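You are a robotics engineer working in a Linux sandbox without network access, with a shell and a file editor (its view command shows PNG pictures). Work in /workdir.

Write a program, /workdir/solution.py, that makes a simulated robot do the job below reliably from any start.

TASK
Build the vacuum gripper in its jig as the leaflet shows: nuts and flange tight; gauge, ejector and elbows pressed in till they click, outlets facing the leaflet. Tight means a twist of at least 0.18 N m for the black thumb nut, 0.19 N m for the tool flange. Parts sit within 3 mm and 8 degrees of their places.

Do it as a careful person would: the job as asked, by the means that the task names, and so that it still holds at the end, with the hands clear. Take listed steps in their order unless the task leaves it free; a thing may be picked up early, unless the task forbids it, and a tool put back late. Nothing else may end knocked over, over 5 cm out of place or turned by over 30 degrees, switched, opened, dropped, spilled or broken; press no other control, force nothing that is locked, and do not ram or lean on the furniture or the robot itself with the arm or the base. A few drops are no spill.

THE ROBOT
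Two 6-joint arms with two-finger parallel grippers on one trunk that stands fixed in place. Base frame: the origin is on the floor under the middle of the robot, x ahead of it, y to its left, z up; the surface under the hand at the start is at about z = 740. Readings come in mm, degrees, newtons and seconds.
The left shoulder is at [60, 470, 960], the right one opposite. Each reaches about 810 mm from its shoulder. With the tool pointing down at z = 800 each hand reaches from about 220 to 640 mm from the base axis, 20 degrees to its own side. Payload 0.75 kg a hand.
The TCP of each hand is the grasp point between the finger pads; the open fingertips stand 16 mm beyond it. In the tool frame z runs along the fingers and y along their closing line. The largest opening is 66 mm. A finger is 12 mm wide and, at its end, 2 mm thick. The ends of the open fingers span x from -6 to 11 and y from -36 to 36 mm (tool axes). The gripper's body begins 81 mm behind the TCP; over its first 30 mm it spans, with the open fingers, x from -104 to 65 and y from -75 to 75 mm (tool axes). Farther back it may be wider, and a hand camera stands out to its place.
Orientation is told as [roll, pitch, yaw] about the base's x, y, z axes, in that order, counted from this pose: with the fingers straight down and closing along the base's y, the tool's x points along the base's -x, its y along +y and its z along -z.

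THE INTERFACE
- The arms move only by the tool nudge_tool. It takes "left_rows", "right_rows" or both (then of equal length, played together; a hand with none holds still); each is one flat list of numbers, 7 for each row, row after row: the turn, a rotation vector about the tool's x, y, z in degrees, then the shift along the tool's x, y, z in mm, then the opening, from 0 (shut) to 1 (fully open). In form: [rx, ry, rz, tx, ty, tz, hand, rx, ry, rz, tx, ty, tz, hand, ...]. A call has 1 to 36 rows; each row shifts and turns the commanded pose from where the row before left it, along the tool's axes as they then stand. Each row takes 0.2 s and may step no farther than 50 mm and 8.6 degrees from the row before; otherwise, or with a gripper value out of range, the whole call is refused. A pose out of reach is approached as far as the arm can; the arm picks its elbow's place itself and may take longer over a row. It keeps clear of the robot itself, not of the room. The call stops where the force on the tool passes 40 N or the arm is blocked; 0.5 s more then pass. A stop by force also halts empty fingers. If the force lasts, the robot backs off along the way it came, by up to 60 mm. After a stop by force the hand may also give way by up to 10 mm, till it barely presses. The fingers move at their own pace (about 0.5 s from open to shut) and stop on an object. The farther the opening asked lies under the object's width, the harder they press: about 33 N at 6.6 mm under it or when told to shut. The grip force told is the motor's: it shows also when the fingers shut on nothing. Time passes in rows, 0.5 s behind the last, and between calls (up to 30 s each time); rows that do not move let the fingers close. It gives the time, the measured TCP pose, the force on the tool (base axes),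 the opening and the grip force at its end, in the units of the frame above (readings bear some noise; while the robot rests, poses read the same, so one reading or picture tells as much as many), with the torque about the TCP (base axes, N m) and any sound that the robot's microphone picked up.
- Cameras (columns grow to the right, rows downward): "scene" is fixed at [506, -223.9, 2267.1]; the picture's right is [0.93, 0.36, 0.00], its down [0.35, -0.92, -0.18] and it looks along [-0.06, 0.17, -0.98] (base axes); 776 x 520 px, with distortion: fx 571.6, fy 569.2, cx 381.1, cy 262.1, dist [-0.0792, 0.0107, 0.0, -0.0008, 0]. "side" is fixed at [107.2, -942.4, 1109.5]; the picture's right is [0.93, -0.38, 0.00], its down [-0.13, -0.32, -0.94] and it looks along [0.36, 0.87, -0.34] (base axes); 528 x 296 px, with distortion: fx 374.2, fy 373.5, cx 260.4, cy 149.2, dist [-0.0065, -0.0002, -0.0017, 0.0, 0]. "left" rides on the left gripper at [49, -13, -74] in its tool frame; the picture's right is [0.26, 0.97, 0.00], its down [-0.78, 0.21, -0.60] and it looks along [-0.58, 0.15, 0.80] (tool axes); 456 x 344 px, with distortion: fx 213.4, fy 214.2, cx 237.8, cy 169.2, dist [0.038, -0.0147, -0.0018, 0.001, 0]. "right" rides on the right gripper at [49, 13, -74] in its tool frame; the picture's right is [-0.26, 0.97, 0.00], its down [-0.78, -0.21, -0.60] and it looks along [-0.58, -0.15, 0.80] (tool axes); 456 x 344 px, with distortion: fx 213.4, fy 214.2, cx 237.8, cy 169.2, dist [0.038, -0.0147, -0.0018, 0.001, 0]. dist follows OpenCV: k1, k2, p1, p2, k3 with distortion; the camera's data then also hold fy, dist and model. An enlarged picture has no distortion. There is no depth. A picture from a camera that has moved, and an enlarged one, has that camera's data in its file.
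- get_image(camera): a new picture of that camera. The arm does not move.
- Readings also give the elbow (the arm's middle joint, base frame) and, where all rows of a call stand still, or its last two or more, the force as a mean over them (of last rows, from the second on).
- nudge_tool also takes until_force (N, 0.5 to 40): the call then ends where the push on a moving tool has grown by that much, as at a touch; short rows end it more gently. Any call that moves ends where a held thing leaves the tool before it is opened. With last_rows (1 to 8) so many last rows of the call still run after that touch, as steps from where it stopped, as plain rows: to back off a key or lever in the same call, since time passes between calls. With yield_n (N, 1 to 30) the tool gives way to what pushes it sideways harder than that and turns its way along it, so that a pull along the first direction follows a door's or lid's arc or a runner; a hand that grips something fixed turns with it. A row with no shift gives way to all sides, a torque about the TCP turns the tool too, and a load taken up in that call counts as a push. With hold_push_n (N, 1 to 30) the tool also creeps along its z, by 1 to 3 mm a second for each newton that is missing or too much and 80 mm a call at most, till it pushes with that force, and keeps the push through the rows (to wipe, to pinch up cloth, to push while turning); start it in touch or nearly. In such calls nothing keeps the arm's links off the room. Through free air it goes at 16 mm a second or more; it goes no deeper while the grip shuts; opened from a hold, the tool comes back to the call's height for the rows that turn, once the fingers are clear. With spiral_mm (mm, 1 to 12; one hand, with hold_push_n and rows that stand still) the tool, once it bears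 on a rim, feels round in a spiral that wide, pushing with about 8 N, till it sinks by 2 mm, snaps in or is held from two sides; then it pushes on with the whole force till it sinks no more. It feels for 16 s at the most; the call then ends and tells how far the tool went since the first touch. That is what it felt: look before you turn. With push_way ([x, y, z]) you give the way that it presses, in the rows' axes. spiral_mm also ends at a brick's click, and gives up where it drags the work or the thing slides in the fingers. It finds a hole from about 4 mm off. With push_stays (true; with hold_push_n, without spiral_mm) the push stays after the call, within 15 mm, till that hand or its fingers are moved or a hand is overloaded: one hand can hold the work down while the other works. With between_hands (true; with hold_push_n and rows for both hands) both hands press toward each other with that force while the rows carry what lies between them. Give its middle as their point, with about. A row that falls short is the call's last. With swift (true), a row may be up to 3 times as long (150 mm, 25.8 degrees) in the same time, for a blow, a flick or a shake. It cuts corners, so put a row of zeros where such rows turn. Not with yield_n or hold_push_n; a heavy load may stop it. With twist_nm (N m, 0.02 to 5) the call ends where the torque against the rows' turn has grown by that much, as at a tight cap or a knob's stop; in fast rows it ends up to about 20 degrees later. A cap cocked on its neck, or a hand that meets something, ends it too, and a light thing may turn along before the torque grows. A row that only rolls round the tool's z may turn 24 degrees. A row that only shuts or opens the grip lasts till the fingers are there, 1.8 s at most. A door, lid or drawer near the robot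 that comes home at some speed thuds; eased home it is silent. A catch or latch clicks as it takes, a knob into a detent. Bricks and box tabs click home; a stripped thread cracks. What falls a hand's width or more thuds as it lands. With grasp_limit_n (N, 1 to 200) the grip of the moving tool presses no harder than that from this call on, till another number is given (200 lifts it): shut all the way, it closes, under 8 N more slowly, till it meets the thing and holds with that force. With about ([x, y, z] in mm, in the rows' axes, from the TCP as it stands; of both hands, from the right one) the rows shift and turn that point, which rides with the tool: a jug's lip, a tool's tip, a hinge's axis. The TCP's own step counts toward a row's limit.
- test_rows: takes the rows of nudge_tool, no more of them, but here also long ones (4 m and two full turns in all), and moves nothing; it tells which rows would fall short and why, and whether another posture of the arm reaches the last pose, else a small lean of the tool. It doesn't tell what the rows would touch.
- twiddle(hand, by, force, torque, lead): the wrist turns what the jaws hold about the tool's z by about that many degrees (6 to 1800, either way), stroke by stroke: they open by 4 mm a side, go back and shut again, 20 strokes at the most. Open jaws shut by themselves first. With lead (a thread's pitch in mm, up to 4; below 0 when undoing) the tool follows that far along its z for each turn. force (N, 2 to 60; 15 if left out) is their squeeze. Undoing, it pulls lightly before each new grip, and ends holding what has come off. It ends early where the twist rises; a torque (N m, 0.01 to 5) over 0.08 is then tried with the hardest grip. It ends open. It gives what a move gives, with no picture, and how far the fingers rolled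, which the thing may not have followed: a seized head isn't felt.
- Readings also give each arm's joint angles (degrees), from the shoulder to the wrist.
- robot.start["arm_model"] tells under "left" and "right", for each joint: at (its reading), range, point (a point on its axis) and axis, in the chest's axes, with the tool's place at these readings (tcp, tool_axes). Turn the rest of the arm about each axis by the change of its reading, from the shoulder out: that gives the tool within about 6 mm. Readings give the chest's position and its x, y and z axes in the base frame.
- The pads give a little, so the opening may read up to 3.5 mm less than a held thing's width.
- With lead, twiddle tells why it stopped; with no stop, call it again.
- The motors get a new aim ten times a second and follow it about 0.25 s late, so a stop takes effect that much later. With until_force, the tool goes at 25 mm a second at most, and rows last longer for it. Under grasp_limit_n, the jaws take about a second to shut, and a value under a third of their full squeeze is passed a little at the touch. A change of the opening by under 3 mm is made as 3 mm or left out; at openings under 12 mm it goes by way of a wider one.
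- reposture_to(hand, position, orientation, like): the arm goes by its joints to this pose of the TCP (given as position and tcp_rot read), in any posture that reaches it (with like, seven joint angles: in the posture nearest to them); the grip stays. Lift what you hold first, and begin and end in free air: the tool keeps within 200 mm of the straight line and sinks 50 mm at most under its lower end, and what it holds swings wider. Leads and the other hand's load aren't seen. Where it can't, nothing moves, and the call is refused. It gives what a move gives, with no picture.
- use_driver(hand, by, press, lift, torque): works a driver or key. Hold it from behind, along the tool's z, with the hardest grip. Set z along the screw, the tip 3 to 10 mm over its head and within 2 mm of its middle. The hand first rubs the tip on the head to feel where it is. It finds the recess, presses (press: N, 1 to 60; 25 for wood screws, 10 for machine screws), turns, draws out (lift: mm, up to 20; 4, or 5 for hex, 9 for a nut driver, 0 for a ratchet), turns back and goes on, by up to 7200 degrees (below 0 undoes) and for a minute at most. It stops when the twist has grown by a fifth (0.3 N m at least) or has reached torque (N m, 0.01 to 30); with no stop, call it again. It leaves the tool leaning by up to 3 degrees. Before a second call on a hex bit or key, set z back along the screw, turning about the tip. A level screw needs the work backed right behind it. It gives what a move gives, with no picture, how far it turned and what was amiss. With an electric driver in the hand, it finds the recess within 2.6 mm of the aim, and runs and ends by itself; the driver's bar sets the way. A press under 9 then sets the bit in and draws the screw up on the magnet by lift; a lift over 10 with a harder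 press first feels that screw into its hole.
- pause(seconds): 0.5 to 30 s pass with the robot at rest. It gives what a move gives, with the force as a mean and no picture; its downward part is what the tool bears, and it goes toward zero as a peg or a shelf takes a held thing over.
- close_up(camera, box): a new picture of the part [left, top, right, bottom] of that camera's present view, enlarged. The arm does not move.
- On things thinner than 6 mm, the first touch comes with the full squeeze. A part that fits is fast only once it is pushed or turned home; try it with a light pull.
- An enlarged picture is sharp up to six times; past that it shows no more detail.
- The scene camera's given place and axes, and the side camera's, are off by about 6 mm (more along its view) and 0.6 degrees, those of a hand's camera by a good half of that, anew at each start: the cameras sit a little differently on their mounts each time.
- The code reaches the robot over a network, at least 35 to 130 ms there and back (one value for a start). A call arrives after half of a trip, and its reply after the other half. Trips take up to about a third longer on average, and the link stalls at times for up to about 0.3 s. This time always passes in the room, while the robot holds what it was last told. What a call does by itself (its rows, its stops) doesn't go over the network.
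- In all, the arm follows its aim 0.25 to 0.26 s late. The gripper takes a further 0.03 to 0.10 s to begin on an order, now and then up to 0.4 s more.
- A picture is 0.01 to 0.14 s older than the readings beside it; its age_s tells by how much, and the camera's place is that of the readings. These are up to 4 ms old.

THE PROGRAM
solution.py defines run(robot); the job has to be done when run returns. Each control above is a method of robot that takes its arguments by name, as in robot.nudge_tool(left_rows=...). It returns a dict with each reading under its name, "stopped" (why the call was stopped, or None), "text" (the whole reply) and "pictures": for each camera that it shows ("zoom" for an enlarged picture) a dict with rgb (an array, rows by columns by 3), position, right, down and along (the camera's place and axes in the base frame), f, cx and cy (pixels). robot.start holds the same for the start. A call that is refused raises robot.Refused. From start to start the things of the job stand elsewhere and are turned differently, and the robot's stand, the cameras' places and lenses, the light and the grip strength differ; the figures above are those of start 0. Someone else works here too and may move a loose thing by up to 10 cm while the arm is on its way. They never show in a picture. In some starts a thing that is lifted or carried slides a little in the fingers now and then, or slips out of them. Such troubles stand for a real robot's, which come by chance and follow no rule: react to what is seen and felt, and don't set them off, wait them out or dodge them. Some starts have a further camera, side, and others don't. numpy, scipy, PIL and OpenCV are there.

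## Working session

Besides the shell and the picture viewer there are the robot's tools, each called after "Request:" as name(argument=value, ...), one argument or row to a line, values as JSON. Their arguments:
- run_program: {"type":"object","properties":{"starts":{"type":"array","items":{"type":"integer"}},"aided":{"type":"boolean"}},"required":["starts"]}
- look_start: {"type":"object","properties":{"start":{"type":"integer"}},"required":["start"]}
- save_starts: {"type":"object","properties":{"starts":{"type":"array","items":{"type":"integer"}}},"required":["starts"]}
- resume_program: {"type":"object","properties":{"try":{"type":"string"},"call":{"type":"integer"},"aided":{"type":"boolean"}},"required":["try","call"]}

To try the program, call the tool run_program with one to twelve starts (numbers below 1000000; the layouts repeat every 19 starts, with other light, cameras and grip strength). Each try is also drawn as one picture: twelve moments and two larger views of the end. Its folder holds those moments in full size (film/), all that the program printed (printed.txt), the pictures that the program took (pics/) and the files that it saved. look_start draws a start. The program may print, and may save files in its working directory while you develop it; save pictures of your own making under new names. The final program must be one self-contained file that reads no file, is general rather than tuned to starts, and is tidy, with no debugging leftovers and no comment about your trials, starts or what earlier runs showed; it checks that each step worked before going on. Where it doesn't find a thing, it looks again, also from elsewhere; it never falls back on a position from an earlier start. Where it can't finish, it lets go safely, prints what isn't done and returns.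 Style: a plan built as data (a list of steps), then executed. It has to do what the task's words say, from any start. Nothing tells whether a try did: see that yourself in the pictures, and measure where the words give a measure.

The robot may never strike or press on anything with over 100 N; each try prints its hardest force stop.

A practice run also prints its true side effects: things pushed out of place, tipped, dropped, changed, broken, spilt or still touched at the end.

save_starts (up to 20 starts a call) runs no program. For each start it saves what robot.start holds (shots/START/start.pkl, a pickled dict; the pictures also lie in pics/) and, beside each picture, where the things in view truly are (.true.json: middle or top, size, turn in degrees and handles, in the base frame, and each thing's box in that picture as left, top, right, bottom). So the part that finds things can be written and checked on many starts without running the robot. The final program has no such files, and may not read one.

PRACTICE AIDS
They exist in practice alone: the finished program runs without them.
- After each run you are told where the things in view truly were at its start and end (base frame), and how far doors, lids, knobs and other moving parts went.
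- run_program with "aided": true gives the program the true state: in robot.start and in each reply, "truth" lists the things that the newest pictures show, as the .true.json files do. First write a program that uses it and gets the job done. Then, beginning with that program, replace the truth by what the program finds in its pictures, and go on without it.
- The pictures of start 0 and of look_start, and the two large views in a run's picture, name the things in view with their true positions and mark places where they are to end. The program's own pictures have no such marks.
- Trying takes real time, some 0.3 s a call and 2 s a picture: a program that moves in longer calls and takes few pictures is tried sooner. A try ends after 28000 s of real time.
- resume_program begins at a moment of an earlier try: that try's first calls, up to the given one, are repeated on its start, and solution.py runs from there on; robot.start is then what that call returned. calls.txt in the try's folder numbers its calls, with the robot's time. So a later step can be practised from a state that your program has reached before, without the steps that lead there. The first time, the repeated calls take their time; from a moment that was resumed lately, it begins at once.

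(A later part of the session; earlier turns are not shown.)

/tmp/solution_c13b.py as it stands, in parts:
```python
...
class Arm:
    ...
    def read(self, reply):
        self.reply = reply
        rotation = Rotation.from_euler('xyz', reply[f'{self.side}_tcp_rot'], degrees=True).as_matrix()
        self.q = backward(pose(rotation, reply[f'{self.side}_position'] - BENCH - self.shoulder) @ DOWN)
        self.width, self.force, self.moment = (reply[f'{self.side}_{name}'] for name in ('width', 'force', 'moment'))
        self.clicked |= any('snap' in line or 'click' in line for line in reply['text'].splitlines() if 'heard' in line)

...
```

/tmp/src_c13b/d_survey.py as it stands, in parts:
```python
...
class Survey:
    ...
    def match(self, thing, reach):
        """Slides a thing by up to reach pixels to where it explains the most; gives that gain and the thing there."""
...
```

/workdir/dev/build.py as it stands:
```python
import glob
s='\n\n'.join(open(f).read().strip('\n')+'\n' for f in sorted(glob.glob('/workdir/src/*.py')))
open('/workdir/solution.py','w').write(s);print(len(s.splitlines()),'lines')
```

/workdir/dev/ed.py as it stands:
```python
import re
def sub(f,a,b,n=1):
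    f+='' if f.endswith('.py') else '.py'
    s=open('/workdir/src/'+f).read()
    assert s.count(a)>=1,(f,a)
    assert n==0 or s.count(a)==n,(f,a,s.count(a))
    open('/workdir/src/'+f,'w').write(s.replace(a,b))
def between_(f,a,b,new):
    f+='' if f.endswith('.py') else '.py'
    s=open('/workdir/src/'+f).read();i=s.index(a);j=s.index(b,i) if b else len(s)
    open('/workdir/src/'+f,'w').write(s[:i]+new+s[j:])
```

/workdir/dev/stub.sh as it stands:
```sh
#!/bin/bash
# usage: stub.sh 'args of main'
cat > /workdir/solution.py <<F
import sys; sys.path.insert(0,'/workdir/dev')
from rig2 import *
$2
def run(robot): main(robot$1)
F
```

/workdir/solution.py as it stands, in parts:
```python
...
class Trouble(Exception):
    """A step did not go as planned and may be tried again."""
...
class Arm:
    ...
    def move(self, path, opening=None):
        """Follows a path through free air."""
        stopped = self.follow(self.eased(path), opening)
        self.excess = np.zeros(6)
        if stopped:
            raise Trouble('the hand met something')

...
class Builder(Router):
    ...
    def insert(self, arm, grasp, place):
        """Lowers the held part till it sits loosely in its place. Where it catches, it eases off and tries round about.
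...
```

View /tmp/a.png

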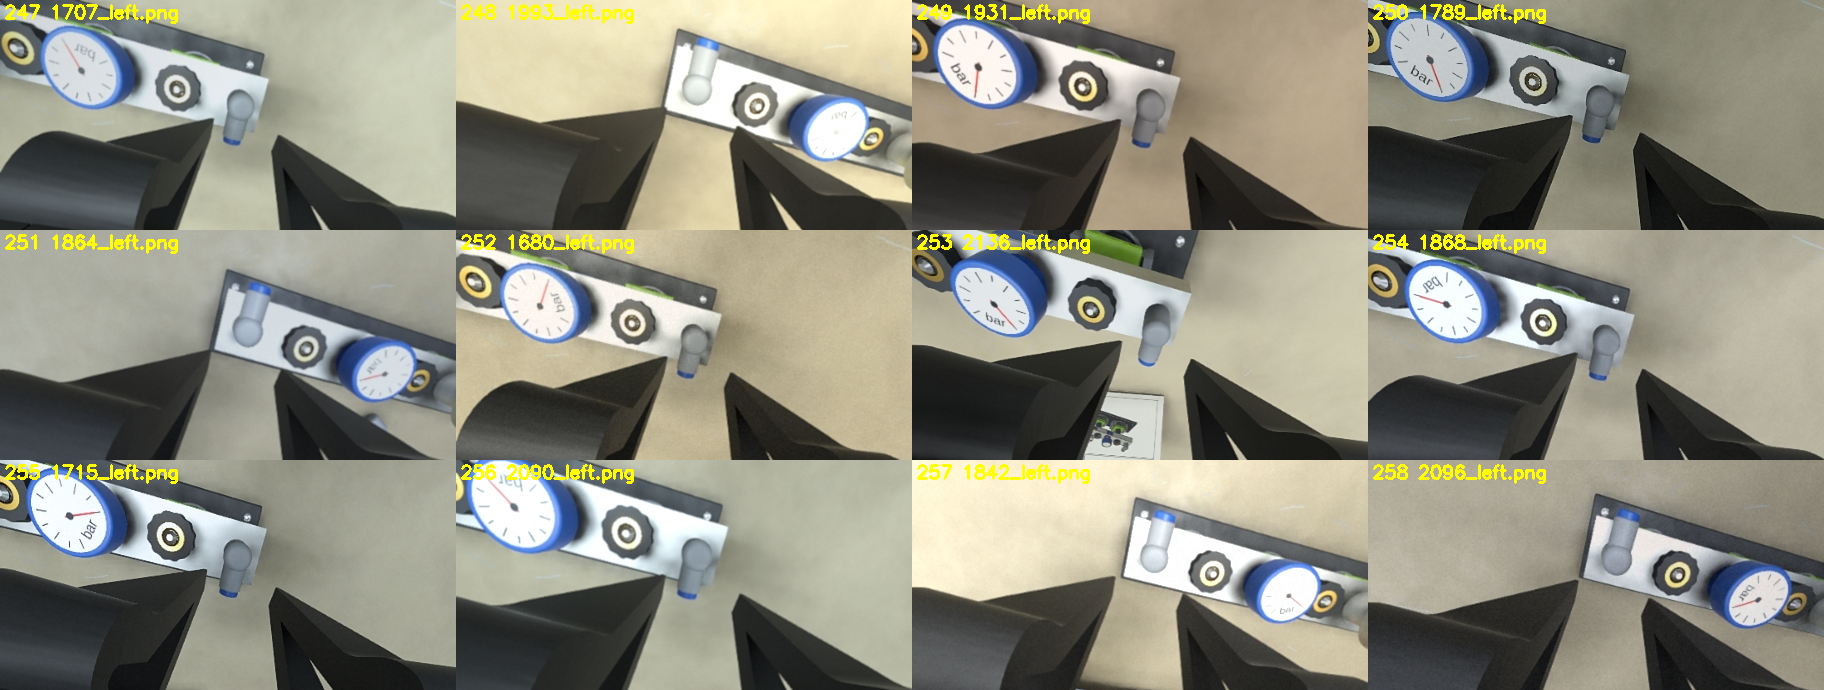

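```bash
cd /workdir; python3 - <<'E'
import glob,cv2,numpy as np,re
# picture numbers run ahead of call numbers; find the survey bursts in the picture list
rows=[]
for s in (252,257,258,250,255):
    d='runs/049_start%d'%s
    fs=sorted(glob.glob(d+'/pics/*.png'),key=lambda f:int(re.findall(r'pics/(\d+)_',f)[0]));n=[int(re.findall(r'pics/(\d+)_',f)[0]) for f in fs]
    for i in range(30,len(fs)-8):
        if n[i+7]-n[i]==7 and n[i]-n[i-1]>1:
            ims=[]
            for f in fs[i-2:i]:
                a=cv2.resize(cv2.imread(f),(304,230));cv2.putText(a,'%d %s'%(s,f.split('/')[-1]),(4,18),0,.5,(0,0,255),2);ims.append(a)
            j=i
            while n[j+1]-n[j]==1:j+=1
            f=fs[j+1];a=cv2.resize(cv2.imread(f),(304,230));cv2.putText(a,'after %s'%(f.split('/')[-1]),(4,18),0,.5,(0,0,255),2);ims.append(a)
            rows.append(np.hstack(ims))
cv2.imwrite('/tmp/a.png',np.vstack([np.hstack(rows[i:i+2]) for i in range(0,len(rows)-1,2)]))
print(len(rows))
E
```

```text
6
```

View /tmp/a.png

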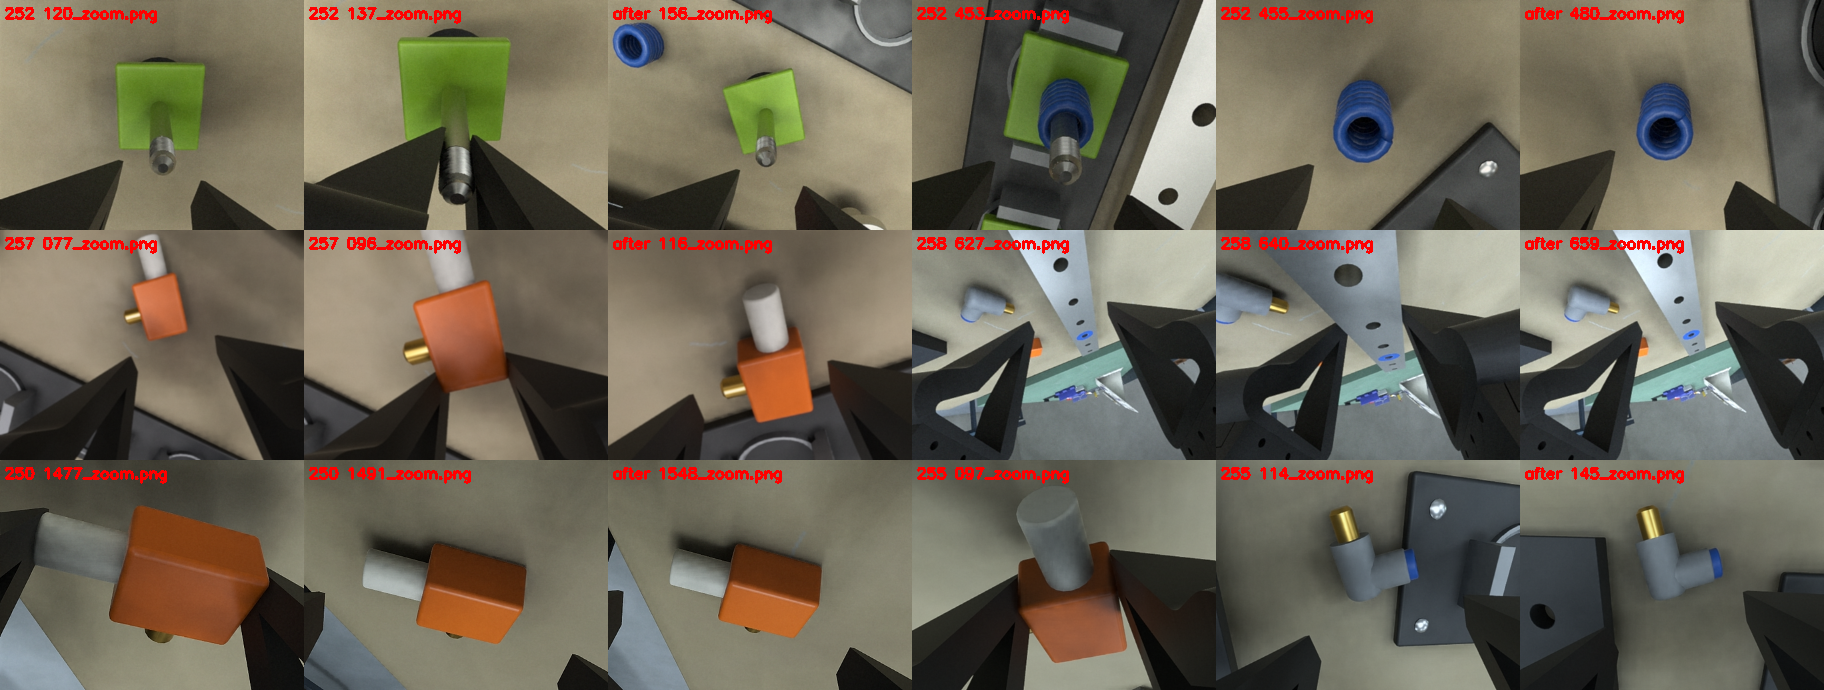

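```bash
cd /workdir; f=$(ls shots/*/pics/*scene*.true.json | head -1); head -c 900 $f; echo; grep -h "screw" runs/046_start*/out.txt | awk '$3>0' | cut -c1-170 | head -40
```

```text
{"time_s": 0.0, "things": [{"name": "suction plunger", "centre": [691.0, 283.0, 788.0], "size": [44.0, 44.0, 97.0], "yaw": -151.0, "tilt": 0, "foot_top_z": [740.0, 837.0], "box": [503, 204, 522, 222]}, {"name": "blue spring", "centre": [530.0, 293.0, 756.0], "size": [21.0, 21.0, 32.0], "yaw": -170.0, "tilt": 0, "foot_top_z": [740.0, 772.0], "box": [454, 184, 463, 194]}, {"name": "suction plunger", "centre": [437.0, 322.0, 788.0], "size": [44.0, 44.0, 97.0], "yaw": 93.0, "tilt": 0, "foot_top_z": [740.0, 837.0], "box": [421, 157, 441, 177]}, {"name": "blue spring", "centre": [430.0, 544.0, 756.0], "size": [21.0, 21.0, 32.0], "yaw": 105.0, "tilt": 0, "foot_top_z": [740.0, 772.0], "box": [451, 93, 460, 104]}, {"name": "suction plunger", "centre": [317.0, 191.0, 788.0], "size": [44.0, 44.0, 97.0], "yaw": 164.0, "tilt": 0, "foot_top_z": [740.0, 837.0], "box": [362, 184, 384, 205]}, {"name": "b
    screw left 12 155.0 togo -51 free 0.13 0.36 0.40 0.39 0.39 0.37 0.41 0.37 0.34 0.31 0.16 0.36 0.31 0.46 0.47
    screw right 12 150.0 togo -15 free 0.12 0.10 0.05 0.11 0.12 0.14 0.12 0.15 0.16 0.12 0.20 0.28 0.30 0.39 0.40
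    screw left 12 160.0 togo -53 free 0.14 0.17 0.22 0.18 0.22 0.27 0.31 0.36 0.31 0.25 0.21 0.42 0.36 0.42 0.47
    screw left 22 110.0 togo 3 free 0.16 0.07 0.15 0.15 0.19 0.20 0.25 0.30 0.30 0.31 0.33 0.35 0.39 0.42 0.47
    screw left 12 155.0 togo -48 free 0.12 0.14 0.14 0.09 0.19 0.16 0.21 0.21 0.25 0.28 0.25 0.30 0.29 0.39 0.40
    screw left 22 110.0 togo -30 free 0.11 0.08 0.09 0.12 0.13 0.17 0.12 0.19 0.21 0.21 0.30 0.32 0.36 0.29 0.49
    screw left 12 140.0 togo -10 free 0.13 0.14 0.14 0.14 0.12 0.07 0.13 0.16 0.22 0.22 0.27 0.29 0.32 0.41 0.40
    screw right 12 140.0 togo -28 free 0.11 0.09 0.08 0.10 0.08 0.12 0.19 0.17 0.22 0.28 0.30 0.33 0.40 0.34 0.46
    screw left 12 130.0 togo -28 free 0.14 0.10 0.12 0.15 0.15 0.16 0.19 0.19 0.20 0.24 0.29 0.34 0.40 0.41 0.46
    screw right 33 120.0 togo -7 free 0.15 0.13 0.14 0.08 0.14 0.15 0.23 0.26 0.27 0.33 0.37 0.31 0.37 0.44 0.43
    screw right 33 120.0 togo 4 free 0.15 0.17 0.16 0.16 0.24 0.17 0.19 0.27 0.28 0.35 0.36 0.35 0.36 0.42 0.43
    screw left 33 120.0 togo -24 free 0.16 0.43 0.39 0.44 0.36 0.40 0.39 0.38 0.31 0.29 0.12 0.27 0.33 0.47 0.50
    screw left 33 80.0 togo -15 free 0.15 0.19 0.13 0.16 0.10 0.15 0.17 0.15 0.20 0.24 0.32 0.33 0.37 0.40 0.47
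    screw left 12 160.0 togo -39 free 0.11 0.10 0.13 0.18 0.21 0.25 0.29 0.33 0.34 0.33 0.26 0.18 0.32 0.38 0.42
    screw right 22 140.0 togo -31 free 0.13 0.11 0.12 0.16 0.13 0.12 0.13 0.21 0.23 0.24 0.28 0.35 0.36 0.39 0.47
    screw left 12 155.0 togo -61 free 0.13 0.29 0.31 0.31 0.34 0.36 0.41 0.35 0.39 0.26 0.30 0.27 0.23 0.36 0.46
```

```bash
cd /workdir; python3 - <<'E'
import sys;sys.path.insert(0,'dev')
from ed import *
sub('e_arm',"raise Trouble('the hand met something')","raise Trouble(f\"the move was stopped: {self.reply['stopped']}\")")
E
bash dev/stub.sh ",stop=21" "def gather(x):
    if isinstance(x,dict): return [x] if 'centre' in x else [t for v in x.values() for t in gather(v)]
    return [t for v in x for t in gather(v)] if isinstance(x,(list,tuple)) else []
def true_yaw(s):
    r=s.arm.robot.get_image(camera=s.arm.side);name='nut' if s.pitch>1.4 else 'flange'
    ts=[t for t in gather(r.get('truth')) if name in t['name'] and norm(np.array(t['centre'][:2])-s.seat[:2,3])<25]
    return ts[0]['yaw'] if ts else None
def note(s): s.__dict__.setdefault('tl',[]).append((round(float(s.yaw),1),true_yaw(s),round(float(s.arm.moment[2]),2)))
_ft=Screwing.feels_tight
def ft(s):
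    r=_ft(s)
    if s.to_go<50: note(s)
    return r
Screwing.feels_tight=ft
_r2=Screwing.run
def r2(s,first,last):
    _r2(s,first,last);arm=s.arm
    log('    TRUE1',s.pitch,lean(s.grasp.hand),'free %.2f'%np.median(s.free_twists),s.tl[-24:],'released',true_yaw(s));s.tl=[];togo=s.to_go
    s.read_yaw(s.yaw);arm.move(arm.straight(s.hand_at(s.yaw,12)));arm.settle(s.hand_at(s.yaw,9),s.centre,across=1.5,along=3)
    s.take_hold(first);note(s)
    for k in range(16):
        s.swing(s.yaw-3);note(s)
        if arm.moment[2]>.6 or abs(arm.width+1.4-s.grasp.width)>4.5: break
    arm.relax();arm.grip(s.grasp.opening(12));arm.move(arm.straight(arm.hand@shift(z=-30)))
    log('    TRUE2',s.tl,'released',true_yaw(s));s.to_go=togo
Screwing.run=r2"; cat solution.py | head -5
```

```text
import sys; sys.path.insert(0,'/workdir/dev')
from rig2 import *
def gather(x):
    if isinstance(x,dict): return [x] if 'centre' in x else [t for v in x.values() for t in gather(v)]
    return [t for v in x for t in gather(v)] if isinstance(x,(list,tuple)) else []
```

Request:
run_program(
  starts=[234,237,239,241,243,247],
  aided=true,
)

```text
start 234: the program ran to its end; ended at 3013 s after 1996 calls; force stops 0; side effects: none; picture: runs/050_start234/film.png
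truly, at the start (base frame, mm): suction plunger middle [516.0, 259.0, 788.0], turned -84.0 degrees; blue spring middle [699.0, 416.0, 756.0], turned -132.0 degrees; suction plunger middle [367.0, 87.0, 788.0], turned 24.0 degrees; blue spring middle [580.0, 370.0, 756.0], turned 107.0 degrees; suction plunger middle [395.0, -5.0, 788.0], turned -37.0 degrees; blue spring middle [406.0, 266.0, 756.0], turned 84.0 degrees; suction plunger middle [479.0, 402.0, 788.0], turned 49.0 degrees; blue spring middle [496.0, 332.0, 756.0], turned 102.0 degrees; vacuum bar middle [586.0, 55.0, 750.0], turned -90.0 degrees; black thumb nut middle [288.0, -310.0, 747.0], turned 111.0 degrees; black thumb nut middle [693.0, -379.0, 747.0], turned -130.0 degrees; black thumb nut middle [379.0, -387.0, 747.0], turned -90.0 degrees; black thumb nut middle [389.0, -484.0, 747.0], turned 42.0 degrees; tool flange middle [480.0, -503.0, 766.0], turned 159.0 degrees; vacuum gauge middle [719.0, -457.0, 763.0], turned 3.0 degrees; vacuum ejector middle [336.0, -215.0, 750.0], turned 132.0 degrees
truly, at the end (base frame, mm): suction plunger middle [470.0, 136.0, 796.0], turned -92.0 degrees; blue spring middle [470.0, 136.0, 792.0], turned -124.0 degrees; suction plunger middle [469.0, -136.0, 796.0], turned -2.0 degrees; blue spring middle [470.0, -45.0, 792.0], turned 122.0 degrees; suction plunger middle [470.0, -45.0, 796.0], turned -92.0 degrees; blue spring middle [470.0, -136.0, 792.0], turned 12.0 degrees; suction plunger middle [469.0, 45.0, 796.0], turned -2.0 degrees; blue spring middle [469.0, 45.0, 792.0], turned -110.0 degrees; vacuum bar middle [470.0, 0.0, 818.0], turned -90.0 degrees; black thumb nut middle [469.0, 45.0, 835.0], turned 40.0 degrees; black thumb nut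 middle [470.0, 136.0, 835.0], turned -47.0 degrees; black thumb nut middle [469.0, -136.0, 835.0], turned 142.0 degrees; black thumb nut middle [470.0, -45.0, 835.0], turned -38.0 degrees; tool flange middle [470.0, 0.0, 842.0], turned -104.0 degrees; vacuum gauge middle [719.0, -457.0, 763.0], turned 3.0 degrees; vacuum ejector middle [336.0, -215.0, 750.0], turned 132.0 degrees

start 237: the program ran to its end; ended at 2846 s after 1969 calls; force stops 0; side effects: none; picture: runs/050_start237/film.png
truly, at the start (base frame, mm): suction plunger middle [367.0, 126.0, 788.0], turned -69.0 degrees; blue spring middle [587.0, 322.0, 756.0], turned -46.0 degrees; suction plunger middle [422.0, 446.0, 788.0], turned 121.0 degrees; blue spring middle [652.0, 119.0, 756.0], turned 81.0 degrees; suction plunger middle [403.0, 293.0, 788.0], turned -71.0 degrees; blue spring middle [564.0, 257.0, 756.0], turned -109.0 degrees; suction plunger middle [575.0, 385.0, 788.0], turned 117.0 degrees; blue spring middle [523.0, 554.0, 756.0], turned -21.0 degrees; vacuum bar middle [567.0, 25.0, 750.0], turned -95.0 degrees; black thumb nut middle [342.0, -207.0, 747.0], turned 89.0 degrees; black thumb nut middle [353.0, 14.0, 747.0], turned 144.0 degrees; black thumb nut middle [378.0, -260.0, 747.0], turned -10.0 degrees; black thumb nut middle [720.0, -289.0, 747.0], turned -34.0 degrees; tool flange middle [668.0, -111.0, 766.0], turned -138.0 degrees; vacuum gauge middle [379.0, -66.0, 763.0], turned 155.0 degrees; vacuum ejector middle [305.0, -406.0, 750.0], turned -153.0 degrees
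truly, at the end (base frame, mm): suction plunger middle [469.0, -86.0, 796.0], turned -92.0 degrees; blue spring middle [470.0, 95.0, 792.0], turned 15.0 degrees; suction plunger middle [470.0, 4.0, 796.0], turned -1.0 degrees; blue spring middle [471.0, 186.0, 792.0], turned 126.0 degrees; suction plunger middle [470.0, 95.0, 796.0], turned 88.0 degrees; blue spring middle [470.0, -85.0, 792.0], turned -70.0 degrees; suction plunger middle [471.0, 186.0, 796.0], turned -92.0 degrees; blue spring middle [469.0, 4.0, 792.0], turned -128.0 degrees; vacuum bar middle [471.0, 50.0, 818.0], turned -90.0 degrees; black thumb nut middle [470.0, 95.0, 835.0], turned 2.0 degrees; black thumb nut middle [470.0, 4.0, 835.0], turned 28.0 degrees; black thumb nut middle [469.0, -86.0, 835.0], turned 21.0 degrees; black thumb nut middle [471.0, 186.0, 835.0], turned -58.0 degrees; tool flange middle [471.0, 50.0, 842.0], turned 180.0 degrees; vacuum gauge middle [379.0, -66.0, 763.0], turned 155.0 degrees; vacuum ejector middle [305.0, -406.0, 750.0], turned -153.0 degrees

start 239: the program ran to its end; ended at 3060 s after 1973 calls; force stops 0; side effects: none; picture: runs/050_start239/film.png
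truly, at the start (base frame, mm): suction plunger middle [658.0, 160.0, 788.0], turned 61.0 degrees; blue spring middle [590.0, 96.0, 756.0], turned 68.0 degrees; suction plunger middle [465.0, 256.0, 788.0], turned 56.0 degrees; blue spring middle [385.0, 5.0, 756.0], turned -139.0 degrees; suction plunger middle [649.0, 291.0, 788.0], turned -86.0 degrees; blue spring middle [673.0, 455.0, 756.0], turned -5.0 degrees; suction plunger middle [510.0, 427.0, 788.0], turned 1.0 degrees; blue spring middle [382.0, 79.0, 756.0], turned -17.0 degrees; vacuum bar middle [646.0, -140.0, 750.0], turned 93.0 degrees; black thumb nut middle [294.0, 6.0, 747.0], turned -78.0 degrees; black thumb nut middle [339.0, -520.0, 747.0], turned 9.0 degrees; black thumb nut middle [367.0, -214.0, 747.0], turned -92.0 degrees; black thumb nut middle [311.0, -135.0, 747.0], turned 61.0 degrees; tool flange middle [547.0, -102.0, 766.0], turned 61.0 degrees; vacuum gauge middle [320.0, -291.0, 760.0], turned -94.0 degrees; vacuum ejector middle [565.0, -521.0, 750.0], turned -4.0 degrees
truly, at the end (base frame, mm): suction plunger middle [470.0, 136.0, 796.0], turned 88.0 degrees; blue spring middle [470.0, 135.0, 792.0], turned 66.0 degrees; suction plunger middle [469.0, 45.0, 796.0], turned 89.0 degrees; blue spring middle [470.0, -46.0, 792.0], turned -51.0 degrees; suction plunger middle [469.0, -136.0, 796.0], turned -92.0 degrees; blue spring middle [469.0, -137.0, 792.0], turned -22.0 degrees; suction plunger middle [470.0, -46.0, 796.0], turned 89.0 degrees; blue spring middle [470.0, 44.0, 792.0], turned -23.0 degrees; vacuum bar middle [469.0, 0.0, 818.0], turned -90.0 degrees; black thumb nut middle [469.0, 45.0, 835.0], turned -174.0 degrees; black thumb nut middle [469.0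, -136.0, 835.0], turned 145.0 degrees; black thumb nut middle [470.0, 136.0, 835.0], turned -11.0 degrees; black thumb nut middle [470.0, -46.0, 835.0], turned -82.0 degrees; tool flange middle [469.0, 0.0, 842.0], turned -30.0 degrees; vacuum gauge middle [320.0, -291.0, 760.0], turned -94.0 degrees; vacuum ejector middle [565.0, -521.0, 750.0], turned -4.0 degrees
place the nut at -135 mm: the nut is not held as planned
place the flange at +0 mm: the flange is not where it was

start 241: the program ran to its end; ended at 3409 s after 2440 calls; force stops 0; side effects: none; picture: runs/050_start241/film.png
truly, at the start (base frame, mm): suction plunger middle [399.0, 33.0, 788.0], turned 58.0 degrees; blue spring middle [338.0, 51.0, 756.0], turned 0.0 degrees; suction plunger middle [417.0, 193.0, 788.0], turned 180.0 degrees; blue spring middle [488.0, 353.0, 756.0], turned -52.0 degrees; suction plunger middle [621.0, 374.0, 788.0], turned 89.0 degrees; blue spring middle [683.0, 349.0, 756.0], turned -40.0 degrees; suction plunger middle [378.0, 452.0, 788.0], turned -97.0 degrees; blue spring middle [510.0, 428.0, 756.0], turned 150.0 degrees; vacuum bar middle [629.0, 96.0, 750.0], turned -92.0 degrees; black thumb nut middle [394.0, -71.0, 747.0], turned -33.0 degrees; black thumb nut middle [484.0, -539.0, 747.0], turned -13.0 degrees; black thumb nut middle [348.0, -184.0, 747.0], turned -110.0 degrees; black thumb nut middle [398.0, -302.0, 747.0], turned -30.0 degrees; tool flange middle [690.0, -401.0, 766.0], turned -137.0 degrees; vacuum gauge middle [420.0, -192.0, 763.0], turned -29.0 degrees; vacuum ejector middle [685.0, -337.0, 750.0], turned 126.0 degrees
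truly, at the end (base frame, mm): suction plunger middle [519.0, -45.0, 796.0], turned 89.0 degrees; blue spring middle [519.0, -44.0, 792.0], turned -20.0 degrees; suction plunger middle [519.0, 45.0, 796.0], turned -91.0 degrees; blue spring middle [518.0, 45.0, 792.0], turned -6.0 degrees; suction plunger middle [519.0, -136.0, 796.0], turned 89.0 degrees; blue spring middle [520.0, 135.0, 792.0], turned 42.0 degrees; suction plunger middle [520.0, 136.0, 796.0], turned 88.0 degrees; blue spring middle [518.0, -136.0, 792.0], turned 110.0 degrees; vacuum bar middle [520.0, 0.0, 818.0], turned -90.0 degrees; black thumb nut middle [519.0, 45.0, 835.0], turned -42.0 degrees; black thumb nut middle [519.0, -45.0, 835.0], turned -80.0 degrees; black thumb nut middle [520.0, 136.0, 835.0], turned -160.0 degrees; black thumb nut middle [519.0, -136.0, 835.0], turned -163.0 degrees; tool flange middle [520.0, 0.0, 842.0], turned -29.0 degrees; vacuum gauge middle [420.0, -192.0, 763.0], turned -29.0 degrees; vacuum ejector middle [685.0, -337.0, 750.0], turned 126.0 degrees

start 243: the program ran to its end; ended at 2771 s after 1986 calls; force stops 0; side effects: none; picture: runs/050_start243/film.png
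truly, at the start (base frame, mm): suction plunger middle [325.0, 408.0, 788.0], turned -158.0 degrees; blue spring middle [639.0, 340.0, 756.0], turned 172.0 degrees; suction plunger middle [450.0, 628.0, 788.0], turned 84.0 degrees; blue spring middle [566.0, 283.0, 756.0], turned -89.0 degrees; suction plunger middle [315.0, 94.0, 788.0], turned 54.0 degrees; blue spring middle [551.0, 501.0, 756.0], turned -117.0 degrees; suction plunger middle [583.0, 411.0, 788.0], turned 61.0 degrees; blue spring middle [567.0, 333.0, 756.0], turned 33.0 degrees; vacuum bar middle [628.0, 96.0, 750.0], turned -86.0 degrees; black thumb nut middle [650.0, -171.0, 747.0], turned 39.0 degrees; black thumb nut middle [321.0, -402.0, 747.0], turned -144.0 degrees; black thumb nut middle [365.0, -32.0, 747.0], turned 136.0 degrees; black thumb nut middle [360.0, -272.0, 747.0], turned 159.0 degrees; tool flange middle [659.0, -283.0, 766.0], turned 15.0 degrees; vacuum gauge middle [351.0, -99.0, 763.0], turned -138.0 degrees; vacuum ejector middle [308.0, -182.0, 750.0], turned -95.0 degrees
truly, at the end (base frame, mm): suction plunger middle [469.0, -36.0, 796.0], turned -92.0 degrees; blue spring middle [469.0, -35.0, 792.0], turned -131.0 degrees; suction plunger middle [470.0, 145.0, 796.0], turned -91.0 degrees; blue spring middle [471.0, 236.0, 792.0], turned -90.0 degrees; suction plunger middle [470.0, 55.0, 796.0], turned 89.0 degrees; blue spring middle [470.0, 56.0, 792.0], turned -115.0 degrees; suction plunger middle [470.0, 236.0, 796.0], turned -2.0 degrees; blue spring middle [470.0, 145.0, 792.0], turned 118.0 degrees; vacuum bar middle [470.0, 100.0, 818.0], turned -91.0 degrees; black thumb nut middle [470.0, 236.0, 835.0], turned 114.0 degrees; black thumb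 nut middle [469.0, -36.0, 835.0], turned 106.0 degrees; black thumb nut middle [470.0, 55.0, 835.0], turned 85.0 degrees; black thumb nut middle [470.0, 145.0, 835.0], turned -93.0 degrees; tool flange middle [470.0, 100.0, 842.0], turned 45.0 degrees; vacuum gauge middle [351.0, -99.0, 763.0], turned -138.0 degrees; vacuum ejector middle [308.0, -182.0, 750.0], turned -95.0 degrees

start 247: the program ran to its end; ended at 2501 s after 1763 calls; force stops 0; side effects: none; picture: runs/050_start247/film.png
truly, at the start (base frame, mm): suction plunger middle [691.0, 283.0, 788.0], turned -151.0 degrees; blue spring middle [530.0, 293.0, 756.0], turned -170.0 degrees; suction plunger middle [437.0, 322.0, 788.0], turned 93.0 degrees; blue spring middle [430.0, 544.0, 756.0], turned 105.0 degrees; suction plunger middle [317.0, 191.0, 788.0], turned 164.0 degrees; blue spring middle [313.0, 358.0, 756.0], turned 104.0 degrees; suction plunger middle [258.0, 477.0, 788.0], turned -143.0 degrees; blue spring middle [539.0, 496.0, 756.0], turned -169.0 degrees; vacuum bar middle [542.0, 51.0, 750.0], turned -87.0 degrees; black thumb nut middle [603.0, -385.0, 747.0], turned -18.0 degrees; black thumb nut middle [546.0, -385.0, 747.0], turned -170.0 degrees; black thumb nut middle [238.0, -98.0, 747.0], turned -14.0 degrees; black thumb nut middle [329.0, -146.0, 747.0], turned 163.0 degrees; tool flange middle [323.0, 95.0, 766.0], turned 61.0 degrees; vacuum gauge middle [261.0, -397.0, 763.0], turned 18.0 degrees; vacuum ejector middle [485.0, -184.0, 750.0], turned -41.0 degrees
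truly, at the end (base frame, mm): suction plunger middle [420.0, 186.0, 796.0], turned -92.0 degrees; blue spring middle [420.0, 185.0, 792.0], turned -66.0 degrees; suction plunger middle [419.0, 5.0, 796.0], turned -1.0 degrees; blue spring middle [419.0, 5.0, 792.0], turned 15.0 degrees; suction plunger middle [420.0, 95.0, 796.0], turned -1.0 degrees; blue spring middle [420.0, -85.0, 792.0], turned -7.0 degrees; suction plunger middle [419.0, -86.0, 796.0], turned -2.0 degrees; blue spring middle [421.0, 95.0, 792.0], turned -38.0 degrees; vacuum bar middle [419.0, 50.0, 818.0], turned -90.0 degrees; black thumb nut middle [419.0, -86.0, 835.0], turned -91.0 degrees; black thumb nut middle [419.0, 5.0, 835.0], turned 105.0 degrees; black thumb nut middle [420.0, 95.0, 835.0], turned -154.0 degrees; black thumb nut middle [420.0, 186.0, 835.0], turned -101.0 degrees; tool flange middle [419.0, 50.0, 842.0], turned 120.0 degrees; vacuum gauge middle [261.0, -397.0, 763.0], turned 18.0 degrees; vacuum ejector middle [485.0, -184.0, 750.0], turned -41.0 degrees
```

```bash
cd /workdir; python3 - <<'E'
import glob,re,ast,numpy as np
w=lambda a:(a+180)%360-180
show=0
for d in sorted(glob.glob('runs/050_start*')):
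    L=[l.strip() for l in open(d+'/out.txt') if 'TRUE' in l]
    for a,b in zip(L[::2],L[1::2]):
        m=re.match(r'TRUE1 (\S+) (\S+) free (\S+) (\[.*\]) released (\S+)',a);pitch,ln,free=float(m[1]),m[2],float(m[3]);t1=ast.literal_eval(m[4]);r1=ast.literal_eval(m[5])
        m=re.match(r'TRUE2 (\[.*\]) released (\S+)',b);t2=ast.literal_eval(m[1]);r2=ast.literal_eval(m[2])
        if r1 is None or r2 is None: print(d[-3:],'none',t1[-3:]);continue
        f=lambda t:' '.join('%s:%d'%('?' if y is None else int(-w(y-r1)),round(100*(M-max(free,.11)))) for h,y,M in t)
        print(d[-3:],'nut' if pitch>1.4 else 'FLA',ln,'|',f(t1[-11:]),'|| extra %d  max gain %.2f'%(-w(r2-r1),max(M for _,_,M in t2)-max(free,.11)))
E
```

```text
234 nut 12 | -30:1 -26:-1 -22:2 -18:5 -14:9 -10:13 -8:19 -6:18 -4:23 -2:24 0:32 || extra 5  max gain 0.46
234 nut 12 | -28:0 -23:-3 -20:4 -16:6 -11:14 -9:14 -7:17 -4:22 -2:27 -1:27 0:30 || extra 7  max gain 0.50
234 nut 0 | -39:-2 -34:6 -30:5 -25:7 -21:6 -16:5 -12:15 -9:13 -6:21 -3:27 0:34 || extra 7  max gain 0.52
234 nut 0 | -34:0 -30:3 -25:1 -21:4 -17:7 -13:11 -9:14 -6:14 -4:26 -2:25 0:32 || extra 7  max gain 0.49
234 FLA 22 | -13:11 -12:13 -11:16 -10:16 -8:20 -7:15 -6:21 -4:26 -3:26 -1:28 0:31 || extra 6  max gain 0.58
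237 nut 22 | -15:8 -11:13 -11:8 -9:14 -8:17 -7:20 -5:20 -4:23 -3:24 -1:28 0:30 || extra 6  max gain 0.48
237 nut 0 | -34:5 -30:-3 -25:4 -21:8 -17:11 -13:11 -10:10 -7:22 -5:24 -3:26 0:32 || extra 7  max gain 0.51
237 nut 0 | -31:2 -26:-1 -22:5 -17:1 -13:9 -9:11 -5:23 -4:20 -3:9 -2:26 0:32 || extra 12  max gain 0.54
237 nut 0 | -38:5 -34:6 -29:4 -25:0 -20:3 -16:8 -11:12 -9:17 -6:22 -3:27 0:34 || extra 6  max gain 0.48
237 FLA 12 | -29:-2 -24:-3 -20:2 -16:10 -13:14 -10:13 -8:23 -6:26 -4:24 -2:29 0:34 || extra 5  max gain 0.62
239 none [(28.2, None, 0.34), (25.8, None, 0.44), (23.8, None, 0.46)]
239 none [(-104.5, None, 0.42), (-106.3, None, 0.39), (17.9, None, 0.49)]
239 none [(145.1, None, 0.38), (142.0, None, 0.41), (139.3, None, 0.41)]
239 none [(60.3, None, 0.38), (57.3, None, 0.43), (54.5, None, 0.51)]
239 none [(107.1, None, 0.37), (105.9, None, 0.46), (104.2, None, 0.51)]
241 nut 33 | -25:3 -20:1 -16:5 -12:8 -9:12 -7:15 -6:16 -4:23 -2:22 -1:30 1:37 || extra 4  max gain 0.41
241 nut 33 | -24:1 -19:4 -15:5 -11:16 -9:19 -8:19 -6:21 -4:22 -3:28 -1:25 0:34 || extra 7  max gain 0.53
241 nut 0 | -39:1 -34:0 -30:-5 -25:5 -21:4 -16:10 -12:13 -9:13 -6:19 -3:26 0:31 || extra 6  max gain 0.50
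241 nut 0 | -23:5 -19:5 -14:6 -10:13 -7:19 -4:21 -3:26 -3:4 -2:19 -2:28 0:28 || extra 8  max gain 0.48
241 FLA 33 | -22:0 -18:11 -14:16 -11:20 -8:23 -6:23 -6:17 -5:28 -3:24 -2:30 0:33 || extra 5  max gain 0.60
243 nut 12 | -16:5 -12:10 -9:10 -6:17 -5:18 -5:18 -5:8 -3:21 -2:28 -1:26 0:31 || extra 6  max gain 0.41
243 nut 0 | -38:0 -33:2 -29:3 -24:7 -20:8 -15:8 -11:12 -8:16 -5:18 -2:27 0:28 || extra 9  max gain 0.48
243 nut 22 | -35:-4 -32:2 -28:5 -24:1 -20:2 -15:7 -11:5 -8:15 -5:18 -2:23 -1:32 || extra 6  max gain 0.36
243 nut 0 | -37:2 -33:4 -28:5 -23:6 -19:7 -14:13 -11:14 -9:19 -6:21 -3:26 0:32 || extra 8  max gain 0.50
243 FLA 0 | -39:0 -35:-2 -31:-2 -26:-4 -22:3 -18:8 -13:11 -9:19 -6:22 -3:26 0:32 || extra 6  max gain 0.69
247 nut 12 | -25:-2 -21:0 -17:9 -14:8 -10:12 -8:14 -6:20 -5:23 -3:22 -2:27 0:32 || extra 8  max gain 0.47
247 nut 0 | -31:2 -26:3 -22:5 -17:8 -13:12 -11:17 -10:17 -7:22 -5:24 -3:27 0:36 || extra 7  max gain 0.51
247 nut 0 | -15:10 -11:13 -8:17 -5:20 -3:22 -2:23 -2:21 -2:21 -1:22 -1:26 0:36 || extra 6  max gain 0.53
247 nut 0 | -39:-1 -34:-1 -30:0 -25:2 -21:1 -17:-5 -12:4 -8:12 -5:14 -3:30 0:25 || extra 8  max gain 0.46
247 FLA 0 | -37:-6 -33:0 -28:-2 -24:3 -20:6 -15:12 -12:19 -9:22 -6:23 -3:25 0:33 || extra 4  max gain 0.55
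```

```bash
cd /workdir; grep -m1 survey runs/050_start239/out.txt | cut -c1-90; grep "cal " runs/050_start239/out.txt
python3 dev/build.py; diff solution.py /tmp/solution_c13b.py; cp solution.py /tmp/solution_c13c.py; rm -rf /tmp/src_c13c; cp -r src /tmp/src_c13c; python3 -c "
import ast;ast.parse(open('/workdir/solution.py').read())"
```

```text
  survey c13 jig(495,6) hol(461,-342) bar(673,-132) lea(841,8) plu(675,300) plu(488,264) p
  cal left 11 [ 1.  -0.1  0.  -2.3 -2.4  4.7 16.   6.4  1.6 -0.2 -1.7  7.  -0.3  0.3 -0.5  0.1  0. ]
  cal right 10 [-0.6 -0.6 -0.3  2.2  0.1 -0.9 26.7  5.4 -2.1  1.3  0.6 -4.8 -0.6 -0.2 -0.1  0.1  0.5]
2079 lines
922c922
<             raise Trouble(f"the move was stopped: {self.reply['stopped']}")
---
>             raise Trouble('the hand met something')
```

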